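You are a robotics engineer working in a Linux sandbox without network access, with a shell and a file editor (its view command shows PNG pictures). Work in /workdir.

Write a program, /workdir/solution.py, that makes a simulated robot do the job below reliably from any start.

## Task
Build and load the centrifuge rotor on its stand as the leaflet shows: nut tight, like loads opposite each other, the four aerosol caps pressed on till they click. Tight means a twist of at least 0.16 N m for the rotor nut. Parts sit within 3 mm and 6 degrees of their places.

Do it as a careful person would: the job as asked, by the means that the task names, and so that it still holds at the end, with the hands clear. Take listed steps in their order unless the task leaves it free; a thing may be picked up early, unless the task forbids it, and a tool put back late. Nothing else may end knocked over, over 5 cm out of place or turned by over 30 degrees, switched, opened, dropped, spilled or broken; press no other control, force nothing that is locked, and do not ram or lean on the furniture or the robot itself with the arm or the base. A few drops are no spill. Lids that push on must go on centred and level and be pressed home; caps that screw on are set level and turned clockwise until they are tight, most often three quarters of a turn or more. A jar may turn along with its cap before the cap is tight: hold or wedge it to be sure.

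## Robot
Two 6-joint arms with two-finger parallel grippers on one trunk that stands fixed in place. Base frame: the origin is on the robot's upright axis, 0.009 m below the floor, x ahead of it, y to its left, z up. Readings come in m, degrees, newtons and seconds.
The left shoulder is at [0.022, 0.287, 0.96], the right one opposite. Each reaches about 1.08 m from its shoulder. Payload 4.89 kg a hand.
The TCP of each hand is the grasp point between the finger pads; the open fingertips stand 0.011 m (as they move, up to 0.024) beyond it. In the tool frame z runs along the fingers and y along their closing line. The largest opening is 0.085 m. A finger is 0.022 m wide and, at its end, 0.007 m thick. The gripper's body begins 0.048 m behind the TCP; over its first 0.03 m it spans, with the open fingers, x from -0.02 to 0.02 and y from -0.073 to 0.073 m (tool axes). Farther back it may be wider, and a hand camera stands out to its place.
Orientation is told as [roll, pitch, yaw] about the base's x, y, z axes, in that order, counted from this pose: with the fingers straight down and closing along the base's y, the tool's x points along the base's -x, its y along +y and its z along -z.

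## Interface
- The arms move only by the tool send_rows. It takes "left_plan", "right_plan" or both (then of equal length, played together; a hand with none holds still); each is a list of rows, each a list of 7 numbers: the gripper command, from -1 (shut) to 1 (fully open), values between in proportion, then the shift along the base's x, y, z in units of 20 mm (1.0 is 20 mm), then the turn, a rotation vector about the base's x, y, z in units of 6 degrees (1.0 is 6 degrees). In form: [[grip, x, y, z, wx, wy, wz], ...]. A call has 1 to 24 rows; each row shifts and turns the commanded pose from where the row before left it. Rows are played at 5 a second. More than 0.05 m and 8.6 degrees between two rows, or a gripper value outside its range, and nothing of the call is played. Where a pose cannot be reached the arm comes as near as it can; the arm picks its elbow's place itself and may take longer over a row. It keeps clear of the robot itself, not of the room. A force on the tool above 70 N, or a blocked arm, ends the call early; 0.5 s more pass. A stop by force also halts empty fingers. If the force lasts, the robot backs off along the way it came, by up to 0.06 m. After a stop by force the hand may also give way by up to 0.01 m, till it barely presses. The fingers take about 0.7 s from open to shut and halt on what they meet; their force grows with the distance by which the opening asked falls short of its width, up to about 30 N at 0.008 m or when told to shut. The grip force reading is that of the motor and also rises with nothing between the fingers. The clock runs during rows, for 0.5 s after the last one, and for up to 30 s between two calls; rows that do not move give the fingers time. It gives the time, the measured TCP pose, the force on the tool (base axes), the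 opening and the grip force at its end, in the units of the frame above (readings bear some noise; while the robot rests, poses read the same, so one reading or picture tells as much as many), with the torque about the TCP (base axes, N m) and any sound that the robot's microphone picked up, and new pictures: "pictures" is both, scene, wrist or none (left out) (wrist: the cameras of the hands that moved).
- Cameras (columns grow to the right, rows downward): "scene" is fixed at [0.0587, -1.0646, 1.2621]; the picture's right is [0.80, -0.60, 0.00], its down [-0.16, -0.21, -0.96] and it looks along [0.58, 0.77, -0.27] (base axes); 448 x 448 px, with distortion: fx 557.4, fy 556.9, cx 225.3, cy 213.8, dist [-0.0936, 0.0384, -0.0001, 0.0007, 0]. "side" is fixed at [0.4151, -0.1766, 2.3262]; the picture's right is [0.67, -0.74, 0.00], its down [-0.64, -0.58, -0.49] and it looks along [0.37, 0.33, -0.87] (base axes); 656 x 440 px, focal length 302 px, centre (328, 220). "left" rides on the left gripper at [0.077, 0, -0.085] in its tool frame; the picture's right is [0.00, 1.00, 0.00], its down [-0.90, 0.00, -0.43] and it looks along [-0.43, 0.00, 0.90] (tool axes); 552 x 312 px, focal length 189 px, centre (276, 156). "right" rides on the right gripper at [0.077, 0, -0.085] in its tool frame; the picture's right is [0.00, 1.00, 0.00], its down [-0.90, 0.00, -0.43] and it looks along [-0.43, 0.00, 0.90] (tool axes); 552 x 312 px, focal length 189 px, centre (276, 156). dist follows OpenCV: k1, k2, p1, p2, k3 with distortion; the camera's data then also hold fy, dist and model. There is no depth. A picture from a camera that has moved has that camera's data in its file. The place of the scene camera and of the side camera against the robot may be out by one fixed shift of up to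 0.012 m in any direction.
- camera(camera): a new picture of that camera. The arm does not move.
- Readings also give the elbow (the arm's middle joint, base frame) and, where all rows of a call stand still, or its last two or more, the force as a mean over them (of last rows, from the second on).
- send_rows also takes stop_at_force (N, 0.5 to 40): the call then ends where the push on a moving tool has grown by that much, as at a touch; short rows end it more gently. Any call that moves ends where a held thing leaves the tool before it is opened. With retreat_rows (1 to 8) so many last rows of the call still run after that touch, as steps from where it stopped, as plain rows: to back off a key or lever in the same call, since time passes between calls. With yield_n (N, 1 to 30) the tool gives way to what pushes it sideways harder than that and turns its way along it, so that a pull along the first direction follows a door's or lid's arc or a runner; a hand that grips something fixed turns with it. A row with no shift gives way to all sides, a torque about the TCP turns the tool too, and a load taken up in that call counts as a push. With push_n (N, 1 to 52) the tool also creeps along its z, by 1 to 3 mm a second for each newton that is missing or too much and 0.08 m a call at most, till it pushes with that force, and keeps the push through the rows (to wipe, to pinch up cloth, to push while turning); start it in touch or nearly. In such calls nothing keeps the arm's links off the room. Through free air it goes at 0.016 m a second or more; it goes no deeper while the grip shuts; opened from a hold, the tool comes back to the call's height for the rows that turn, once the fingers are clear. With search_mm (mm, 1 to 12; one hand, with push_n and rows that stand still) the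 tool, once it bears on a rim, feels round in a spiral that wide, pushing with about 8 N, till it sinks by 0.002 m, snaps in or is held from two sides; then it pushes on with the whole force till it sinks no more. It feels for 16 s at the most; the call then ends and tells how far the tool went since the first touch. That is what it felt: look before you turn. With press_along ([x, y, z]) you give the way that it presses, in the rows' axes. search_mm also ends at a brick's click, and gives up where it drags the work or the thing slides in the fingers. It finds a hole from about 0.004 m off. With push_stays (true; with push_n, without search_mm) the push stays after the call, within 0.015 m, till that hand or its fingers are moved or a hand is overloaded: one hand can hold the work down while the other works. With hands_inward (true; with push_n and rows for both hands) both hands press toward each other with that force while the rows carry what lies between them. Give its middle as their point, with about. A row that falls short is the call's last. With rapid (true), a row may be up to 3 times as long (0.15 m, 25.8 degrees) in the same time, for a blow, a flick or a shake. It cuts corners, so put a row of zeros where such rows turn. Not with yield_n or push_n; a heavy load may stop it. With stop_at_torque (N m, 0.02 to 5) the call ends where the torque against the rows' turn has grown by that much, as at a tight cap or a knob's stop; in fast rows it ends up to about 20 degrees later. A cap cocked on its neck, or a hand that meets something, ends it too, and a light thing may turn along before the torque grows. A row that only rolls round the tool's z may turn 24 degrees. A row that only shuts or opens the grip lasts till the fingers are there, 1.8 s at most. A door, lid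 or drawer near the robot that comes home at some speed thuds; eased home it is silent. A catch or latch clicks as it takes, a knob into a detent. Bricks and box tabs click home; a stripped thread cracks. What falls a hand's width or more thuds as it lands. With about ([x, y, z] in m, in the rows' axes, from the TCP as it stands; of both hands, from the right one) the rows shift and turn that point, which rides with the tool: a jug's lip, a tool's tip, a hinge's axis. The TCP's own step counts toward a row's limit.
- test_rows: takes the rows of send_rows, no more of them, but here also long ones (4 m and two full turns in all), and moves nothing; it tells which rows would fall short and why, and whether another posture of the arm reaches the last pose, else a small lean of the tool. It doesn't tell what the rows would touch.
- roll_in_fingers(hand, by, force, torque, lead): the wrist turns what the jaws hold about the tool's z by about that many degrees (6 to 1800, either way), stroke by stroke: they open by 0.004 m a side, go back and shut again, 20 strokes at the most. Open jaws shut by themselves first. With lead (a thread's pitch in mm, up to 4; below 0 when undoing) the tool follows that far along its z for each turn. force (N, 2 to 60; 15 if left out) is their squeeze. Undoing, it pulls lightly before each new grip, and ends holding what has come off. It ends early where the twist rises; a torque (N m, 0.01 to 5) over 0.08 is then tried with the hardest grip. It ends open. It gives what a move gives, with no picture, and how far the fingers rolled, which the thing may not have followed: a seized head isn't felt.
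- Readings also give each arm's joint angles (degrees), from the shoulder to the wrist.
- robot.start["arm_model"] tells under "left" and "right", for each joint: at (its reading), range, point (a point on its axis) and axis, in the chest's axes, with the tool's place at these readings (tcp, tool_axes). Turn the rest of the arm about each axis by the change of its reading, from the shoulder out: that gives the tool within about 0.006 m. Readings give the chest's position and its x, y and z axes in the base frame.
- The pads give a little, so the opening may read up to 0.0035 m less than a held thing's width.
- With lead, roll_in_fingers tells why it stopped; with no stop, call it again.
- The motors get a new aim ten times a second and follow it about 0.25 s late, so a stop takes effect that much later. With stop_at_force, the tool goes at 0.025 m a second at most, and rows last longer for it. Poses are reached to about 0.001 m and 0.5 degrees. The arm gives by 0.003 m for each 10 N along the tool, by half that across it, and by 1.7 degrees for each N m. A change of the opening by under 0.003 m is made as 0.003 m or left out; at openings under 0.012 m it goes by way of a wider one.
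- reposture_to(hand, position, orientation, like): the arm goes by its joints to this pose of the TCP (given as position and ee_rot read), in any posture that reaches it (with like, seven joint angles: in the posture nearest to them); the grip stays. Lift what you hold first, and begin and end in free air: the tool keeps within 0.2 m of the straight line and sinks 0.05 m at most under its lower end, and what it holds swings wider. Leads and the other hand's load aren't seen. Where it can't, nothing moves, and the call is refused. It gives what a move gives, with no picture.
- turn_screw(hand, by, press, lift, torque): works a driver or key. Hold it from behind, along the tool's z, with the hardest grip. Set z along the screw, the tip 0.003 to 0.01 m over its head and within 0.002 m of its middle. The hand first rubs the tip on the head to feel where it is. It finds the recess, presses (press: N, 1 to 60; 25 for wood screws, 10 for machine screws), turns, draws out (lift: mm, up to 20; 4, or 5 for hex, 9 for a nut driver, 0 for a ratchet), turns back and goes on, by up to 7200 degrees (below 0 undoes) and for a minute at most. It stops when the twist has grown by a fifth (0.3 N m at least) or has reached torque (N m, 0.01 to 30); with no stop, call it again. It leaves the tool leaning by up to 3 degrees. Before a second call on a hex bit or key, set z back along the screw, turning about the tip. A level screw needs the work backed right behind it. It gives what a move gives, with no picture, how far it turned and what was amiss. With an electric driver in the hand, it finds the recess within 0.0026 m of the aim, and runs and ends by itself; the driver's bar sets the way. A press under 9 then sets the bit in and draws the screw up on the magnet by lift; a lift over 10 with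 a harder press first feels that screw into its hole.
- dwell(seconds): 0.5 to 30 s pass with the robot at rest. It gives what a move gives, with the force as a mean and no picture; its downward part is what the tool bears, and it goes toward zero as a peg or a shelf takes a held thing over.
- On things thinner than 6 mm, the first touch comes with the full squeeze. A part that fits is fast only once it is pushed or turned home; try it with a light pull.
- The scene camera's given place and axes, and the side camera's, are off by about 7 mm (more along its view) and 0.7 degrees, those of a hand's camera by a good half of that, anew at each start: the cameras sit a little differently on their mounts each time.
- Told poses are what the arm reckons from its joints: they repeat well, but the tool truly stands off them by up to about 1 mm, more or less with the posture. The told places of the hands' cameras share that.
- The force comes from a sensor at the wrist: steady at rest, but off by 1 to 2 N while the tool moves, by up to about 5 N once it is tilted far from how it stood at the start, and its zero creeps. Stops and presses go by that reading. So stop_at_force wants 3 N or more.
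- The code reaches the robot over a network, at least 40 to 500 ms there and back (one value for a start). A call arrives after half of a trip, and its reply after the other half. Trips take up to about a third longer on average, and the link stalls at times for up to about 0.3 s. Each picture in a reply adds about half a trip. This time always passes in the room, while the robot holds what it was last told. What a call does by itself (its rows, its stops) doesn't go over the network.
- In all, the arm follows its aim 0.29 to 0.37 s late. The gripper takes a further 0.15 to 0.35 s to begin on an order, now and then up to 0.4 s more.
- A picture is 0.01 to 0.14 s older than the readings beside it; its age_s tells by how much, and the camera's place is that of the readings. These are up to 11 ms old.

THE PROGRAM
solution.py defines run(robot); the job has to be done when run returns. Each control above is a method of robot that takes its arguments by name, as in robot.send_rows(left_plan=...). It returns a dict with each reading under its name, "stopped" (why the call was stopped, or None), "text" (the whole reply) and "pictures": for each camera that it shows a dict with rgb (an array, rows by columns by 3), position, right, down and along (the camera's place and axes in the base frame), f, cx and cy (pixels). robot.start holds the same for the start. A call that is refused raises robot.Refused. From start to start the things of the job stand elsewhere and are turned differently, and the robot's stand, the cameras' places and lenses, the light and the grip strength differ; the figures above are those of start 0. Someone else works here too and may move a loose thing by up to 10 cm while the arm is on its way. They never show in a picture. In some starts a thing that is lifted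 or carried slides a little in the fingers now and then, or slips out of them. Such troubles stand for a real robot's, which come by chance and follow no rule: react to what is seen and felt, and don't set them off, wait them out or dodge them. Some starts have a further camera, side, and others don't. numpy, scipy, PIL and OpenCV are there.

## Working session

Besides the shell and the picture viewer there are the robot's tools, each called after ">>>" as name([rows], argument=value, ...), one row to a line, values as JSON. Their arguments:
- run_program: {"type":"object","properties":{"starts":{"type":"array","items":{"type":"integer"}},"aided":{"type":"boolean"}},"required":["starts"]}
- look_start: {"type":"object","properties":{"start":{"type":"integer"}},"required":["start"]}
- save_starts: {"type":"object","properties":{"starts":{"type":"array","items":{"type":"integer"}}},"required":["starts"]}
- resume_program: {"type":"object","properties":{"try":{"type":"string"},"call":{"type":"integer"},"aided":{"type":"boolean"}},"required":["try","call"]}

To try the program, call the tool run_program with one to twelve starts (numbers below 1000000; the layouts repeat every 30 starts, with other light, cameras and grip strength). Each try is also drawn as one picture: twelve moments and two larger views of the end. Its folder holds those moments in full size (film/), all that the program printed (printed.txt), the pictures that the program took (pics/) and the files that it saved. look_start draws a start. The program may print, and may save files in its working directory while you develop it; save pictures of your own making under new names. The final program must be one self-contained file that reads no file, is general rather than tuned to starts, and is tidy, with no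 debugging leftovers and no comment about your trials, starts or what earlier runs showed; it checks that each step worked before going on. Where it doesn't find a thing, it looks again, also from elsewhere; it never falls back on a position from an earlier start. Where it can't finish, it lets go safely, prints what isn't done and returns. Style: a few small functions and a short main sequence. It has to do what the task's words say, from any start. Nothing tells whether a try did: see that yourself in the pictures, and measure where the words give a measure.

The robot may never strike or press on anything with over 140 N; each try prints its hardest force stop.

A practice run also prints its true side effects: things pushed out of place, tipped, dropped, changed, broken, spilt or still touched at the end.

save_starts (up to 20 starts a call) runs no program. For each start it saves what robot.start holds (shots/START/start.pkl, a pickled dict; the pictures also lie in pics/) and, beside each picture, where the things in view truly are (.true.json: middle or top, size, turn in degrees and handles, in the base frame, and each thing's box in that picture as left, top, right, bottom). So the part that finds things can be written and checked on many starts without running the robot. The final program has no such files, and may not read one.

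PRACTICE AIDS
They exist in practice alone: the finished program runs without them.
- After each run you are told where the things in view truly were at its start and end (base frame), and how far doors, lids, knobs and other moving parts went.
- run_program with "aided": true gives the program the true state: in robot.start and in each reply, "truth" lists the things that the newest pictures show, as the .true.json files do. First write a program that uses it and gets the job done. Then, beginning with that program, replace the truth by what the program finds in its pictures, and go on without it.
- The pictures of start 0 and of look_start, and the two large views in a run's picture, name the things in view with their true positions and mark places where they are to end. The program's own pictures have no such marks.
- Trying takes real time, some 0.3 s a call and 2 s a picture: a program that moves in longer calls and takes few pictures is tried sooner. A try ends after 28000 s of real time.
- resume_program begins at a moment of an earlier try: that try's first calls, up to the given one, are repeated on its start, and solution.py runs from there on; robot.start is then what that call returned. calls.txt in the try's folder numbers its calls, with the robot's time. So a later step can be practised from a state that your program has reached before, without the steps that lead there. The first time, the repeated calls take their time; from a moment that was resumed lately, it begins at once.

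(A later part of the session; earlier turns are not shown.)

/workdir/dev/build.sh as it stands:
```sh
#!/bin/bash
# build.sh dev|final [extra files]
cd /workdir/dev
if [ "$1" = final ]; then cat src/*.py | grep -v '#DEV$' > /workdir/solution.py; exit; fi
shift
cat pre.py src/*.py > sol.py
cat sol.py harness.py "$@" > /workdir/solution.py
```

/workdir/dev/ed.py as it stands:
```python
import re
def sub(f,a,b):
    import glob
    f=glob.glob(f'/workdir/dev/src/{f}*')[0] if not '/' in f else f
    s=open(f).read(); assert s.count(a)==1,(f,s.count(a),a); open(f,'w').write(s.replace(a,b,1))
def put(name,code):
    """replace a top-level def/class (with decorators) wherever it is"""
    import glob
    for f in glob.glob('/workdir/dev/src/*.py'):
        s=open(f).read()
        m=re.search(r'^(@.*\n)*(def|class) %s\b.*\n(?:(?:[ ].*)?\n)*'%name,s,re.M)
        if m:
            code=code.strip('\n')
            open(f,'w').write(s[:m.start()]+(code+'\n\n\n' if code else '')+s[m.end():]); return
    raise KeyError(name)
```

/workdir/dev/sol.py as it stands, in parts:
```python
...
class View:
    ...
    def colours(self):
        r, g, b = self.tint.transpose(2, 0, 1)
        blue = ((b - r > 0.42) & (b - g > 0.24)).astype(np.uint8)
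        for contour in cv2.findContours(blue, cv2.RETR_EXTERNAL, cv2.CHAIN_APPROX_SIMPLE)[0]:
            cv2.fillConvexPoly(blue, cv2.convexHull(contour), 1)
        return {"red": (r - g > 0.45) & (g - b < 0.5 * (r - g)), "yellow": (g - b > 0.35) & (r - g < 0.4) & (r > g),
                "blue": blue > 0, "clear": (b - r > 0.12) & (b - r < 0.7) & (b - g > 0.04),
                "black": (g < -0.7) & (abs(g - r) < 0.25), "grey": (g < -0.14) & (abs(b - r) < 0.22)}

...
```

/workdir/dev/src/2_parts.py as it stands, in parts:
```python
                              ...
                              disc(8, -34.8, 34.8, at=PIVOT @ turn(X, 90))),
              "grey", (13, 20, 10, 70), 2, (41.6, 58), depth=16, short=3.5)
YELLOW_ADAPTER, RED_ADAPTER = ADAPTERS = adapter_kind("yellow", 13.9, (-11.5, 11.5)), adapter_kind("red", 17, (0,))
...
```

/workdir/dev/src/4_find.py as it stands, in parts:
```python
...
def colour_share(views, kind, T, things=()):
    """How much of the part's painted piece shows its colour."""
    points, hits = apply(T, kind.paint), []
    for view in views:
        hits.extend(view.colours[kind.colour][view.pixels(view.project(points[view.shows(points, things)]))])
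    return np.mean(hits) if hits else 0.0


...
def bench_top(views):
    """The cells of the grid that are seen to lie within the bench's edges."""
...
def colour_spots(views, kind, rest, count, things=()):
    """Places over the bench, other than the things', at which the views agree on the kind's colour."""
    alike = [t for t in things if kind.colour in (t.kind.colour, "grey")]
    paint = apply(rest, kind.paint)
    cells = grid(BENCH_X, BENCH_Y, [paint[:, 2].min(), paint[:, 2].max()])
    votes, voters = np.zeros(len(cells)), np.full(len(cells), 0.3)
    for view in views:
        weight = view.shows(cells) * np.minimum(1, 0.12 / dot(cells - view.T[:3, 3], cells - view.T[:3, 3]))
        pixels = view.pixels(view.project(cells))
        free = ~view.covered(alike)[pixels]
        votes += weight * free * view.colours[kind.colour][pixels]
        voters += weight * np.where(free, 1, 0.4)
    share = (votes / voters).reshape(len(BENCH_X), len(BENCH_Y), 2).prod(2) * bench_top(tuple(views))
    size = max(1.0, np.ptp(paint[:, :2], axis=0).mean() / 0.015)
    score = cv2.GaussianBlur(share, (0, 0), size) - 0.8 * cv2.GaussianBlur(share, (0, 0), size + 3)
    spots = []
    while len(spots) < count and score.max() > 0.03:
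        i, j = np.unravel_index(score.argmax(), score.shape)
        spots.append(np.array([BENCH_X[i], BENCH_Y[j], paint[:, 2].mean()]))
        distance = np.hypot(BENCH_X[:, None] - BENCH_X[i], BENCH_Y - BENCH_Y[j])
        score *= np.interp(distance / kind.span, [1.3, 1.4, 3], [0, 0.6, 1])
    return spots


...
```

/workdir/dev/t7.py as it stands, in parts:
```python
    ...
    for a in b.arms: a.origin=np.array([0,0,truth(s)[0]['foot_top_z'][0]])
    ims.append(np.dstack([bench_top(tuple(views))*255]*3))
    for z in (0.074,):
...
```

View /workdir/view/a.png

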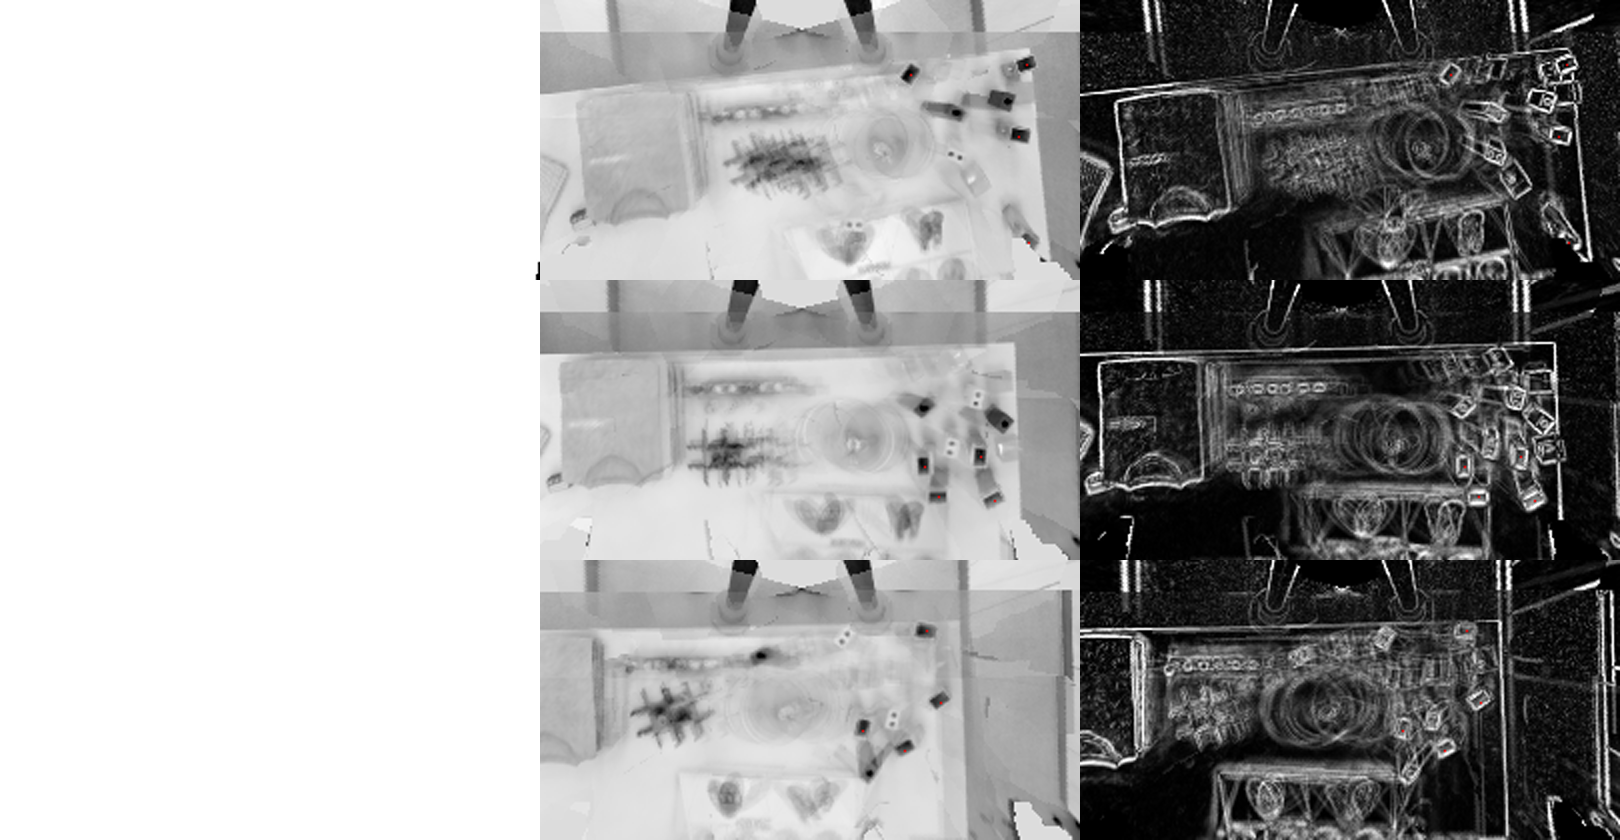

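```bash
cd /workdir/dev; python - <<'E'
from ed import *
put('bench_top','')
sub('4_',' * bench_top(tuple(views))','')
sub('3_','''                "black": (g < -0.7) & (abs(g - r) < 0.25), "grey": (g < -0.14) & (abs(b - r) < 0.22)}''','''                "black": (g < -0.7) & (abs(g - r) < 0.25), "grey": grey & (g > -0.8), "dark": grey * np.minimum(-g, 1)}''')
sub('3_','''        return {"red"''','''        grey = (g < -0.14) & (abs(b - r) < 0.22 - 0.1 * g)
        return {"red"''')
sub('2_','''              "grey", (13, 20, 10, 70)''','''              "dark", (13, 20, 20, 72)''')
sub('4_','''kind.colour in (t.kind.colour, "grey")]''','''kind.colour in (t.kind.colour, "grey", "dark")]''')
sub('4_','''return np.mean(hits) if hits else 0.0''','''return np.count_nonzero(hits) / max(len(hits), 1)''')
E
./build.sh dev; python t_plan.py 1 3 6 8 9 24
```

```text
calibrated 0.843 [ 3.3  3.7 -3.8] [ -0.    0.1 736.7] [ 1.8 -1.2 -0.4] [  0.   -0.1 736.8] []
1 t 5.9 snd0.77 css0.75 yer0.9 yer0.85 rer0.95 rer0.88 rbe0.71 rbe0.69 ybe0.64 ybe0.72 ybe0.72 ybe0.72 nut0.75 bet0.62 bet0.68 bet0.67 bet0.71 cap0.34 cap0.77 cap0.73 cap0.83 cap0.81 [0.21 0.26] [0.12 0.2 ] [0.23 0.19] [0.28 0.15]
  err 1.1 1.4 0.4 0.9 0.2 1.0 0.8 1.1 0.9 0.7 1.4 1.0 0.4 0.5 0.1 0.8
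calibrated 0.83 [-1.1  3.3  2.1] [ -0.2  -0.  745.4] [4.7 0.3 2.2] [  0.2   0.  746. ] ['bucket']
3 t 7.2 snd0.8 css0.73 yer0.96 yer0.9 rer0.89 rer0.89 rbe0.62 rbe0.61 ybe0.72 ybe0.76 ybe0.73 ybe0.78 nut0.81 bet0.78 bet0.71 bet0.28 bet0.22 bet0.84 bet0.26 bet0.18 bet0.12 cap0.78 cap0.4 cap0.77 cap0.78 cap0.53 cap0.76 [0.3  0.18] [0.28 0.21] [0.28 0.21] [0.1  0.29] bet0.28 bet0.22 bet0.18 bet0.12 bet0.26 bet0.18 bet0.2 bet0.22 bet0.17 bet0.38 bet0.13 bet0.38 bet0.23 bet0.19 bet0.23 bet0.14 bet0.16 bet0.27 bet0.12 bet0.31
  err 0.6 0.3 0.7 0.7 0.9 0.7 0.3 0.8 0.6 0.3 0.5 0.8 0.5 0.3 1.2
calibrated 0.871 [5.3 0.9 7.2] [  0.1  -0.1 730.4] [1.2 1.1 4.9] [ -0.1   0.1 730.1] []
6 t 6.0 snd0.85 css0.74 yer0.88 yer0.95 rer0.92 rer0.88 rbe0.72 rbe0.63 ybe0.75 ybe0.68 ybe0.74 ybe0.72 nut0.82 bet0.75 bet0.76 bet0.74 bet0.79 cap0.83 cap0.8 cap0.82 cap0.76 [0.22 0.16] [0.09 0.21] [0.21 0.28] [0.2  0.27]
  err 0.2 0.4 0.4 0.5 0.5 0.9 0.4 0.4 0.5 0.2 0.3 0.4 0.7 0.8 1.0 0.7
calibrated 0.79 [-0.4 -3.3 12. ] [  0.2  -0.  737.2] [-1.3  1.1  3.5] [ -0.2   0.  737.5] []
8 t 6.4 snd0.75 css0.74 yer0.82 yer0.8 rer0.75 rer0.82 rbe0.61 rbe0.59 rbe0.63 ybe0.65 ybe0.69 ybe0.73 ybe0.78 nut0.79 bet0.63 bet0.6 bet0.62 bet0.57 bet0.18 bet0.24 bet0.3 bet0.14 cap0.65 cap0.73 cap0.65 cap0.59 cap0.32 cap0.59 cap0.27 [0.23 0.2 ] [0.19 0.26] [0.28 0.18] [0.13 0.29]
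  err 0.4 0.3 0.3 0.6 0.2 1.2 0.8 0.5 0.7 0.7 0.1 0.2 0.2 0.6 0.5 0.8
calibrated 0.747 [ 2.1  0.8 -6.7] [  0.1  -0.1 741.4] [ 0.6  1.3 -8.4] [ -0.1   0.1 739.1] []
9 t 7.1 snd0.62 css0.7 yer0.87 yer0.82 rer0.76 rer0.81 rbe0.62 rbe0.59 rbe0.05 rbe0.0 rbe0.0 rbe0.03 ybe0.63 ybe0.74 ybe0.73 ybe0.71 nut0.75 bet0.52 bet0.6 bet0.58 bet0.28 bet0.27 bet0.3 bet0.26 bet0.13 cap0.56 cap0.28 cap0.64 cap0.64 cap0.51 cap0.11 cap0.56 cap0.19 cap0.07 cap0.28 cap0.56 [0.16 0.3 ] [0.11 0.33] [0.26 0.21] [0.04 0.18] bet0.28 bet0.27 bet0.26 bet0.13 bet0.12 bet0.61
  err 0.7 1.0 0.7 0.6 0.2 0.3 0.4 0.4 0.4 0.3 0.5 0.3 0.7 0.8 1.2 0.8
calibrated 0.874 [3.3 2.1 5.2] [  0.3  -0.3 730.2] [ 3.7 -0.1  3.3] [ -0.3   0.3 729.9] []
24 t 5.8 snd0.79 css0.65 yer0.91 yer0.88 rer0.92 rer0.92 rbe0.68 rbe0.72 ybe0.66 ybe0.87 ybe0.65 ybe0.81 nut0.74 bet0.76 bet0.67 bet0.71 bet0.7 cap0.73 cap0.33 cap0.68 cap0.72 cap0.75 [0.24 0.15] [0.28 0.18] [0.23 0.13] [0.17 0.18]
  err 0.7 1.1 0.8 0.7 0.4 0.9 0.4 0.8 0.8 0.1 0.8 0.9 0.3 0.8 0.6 0.7
```

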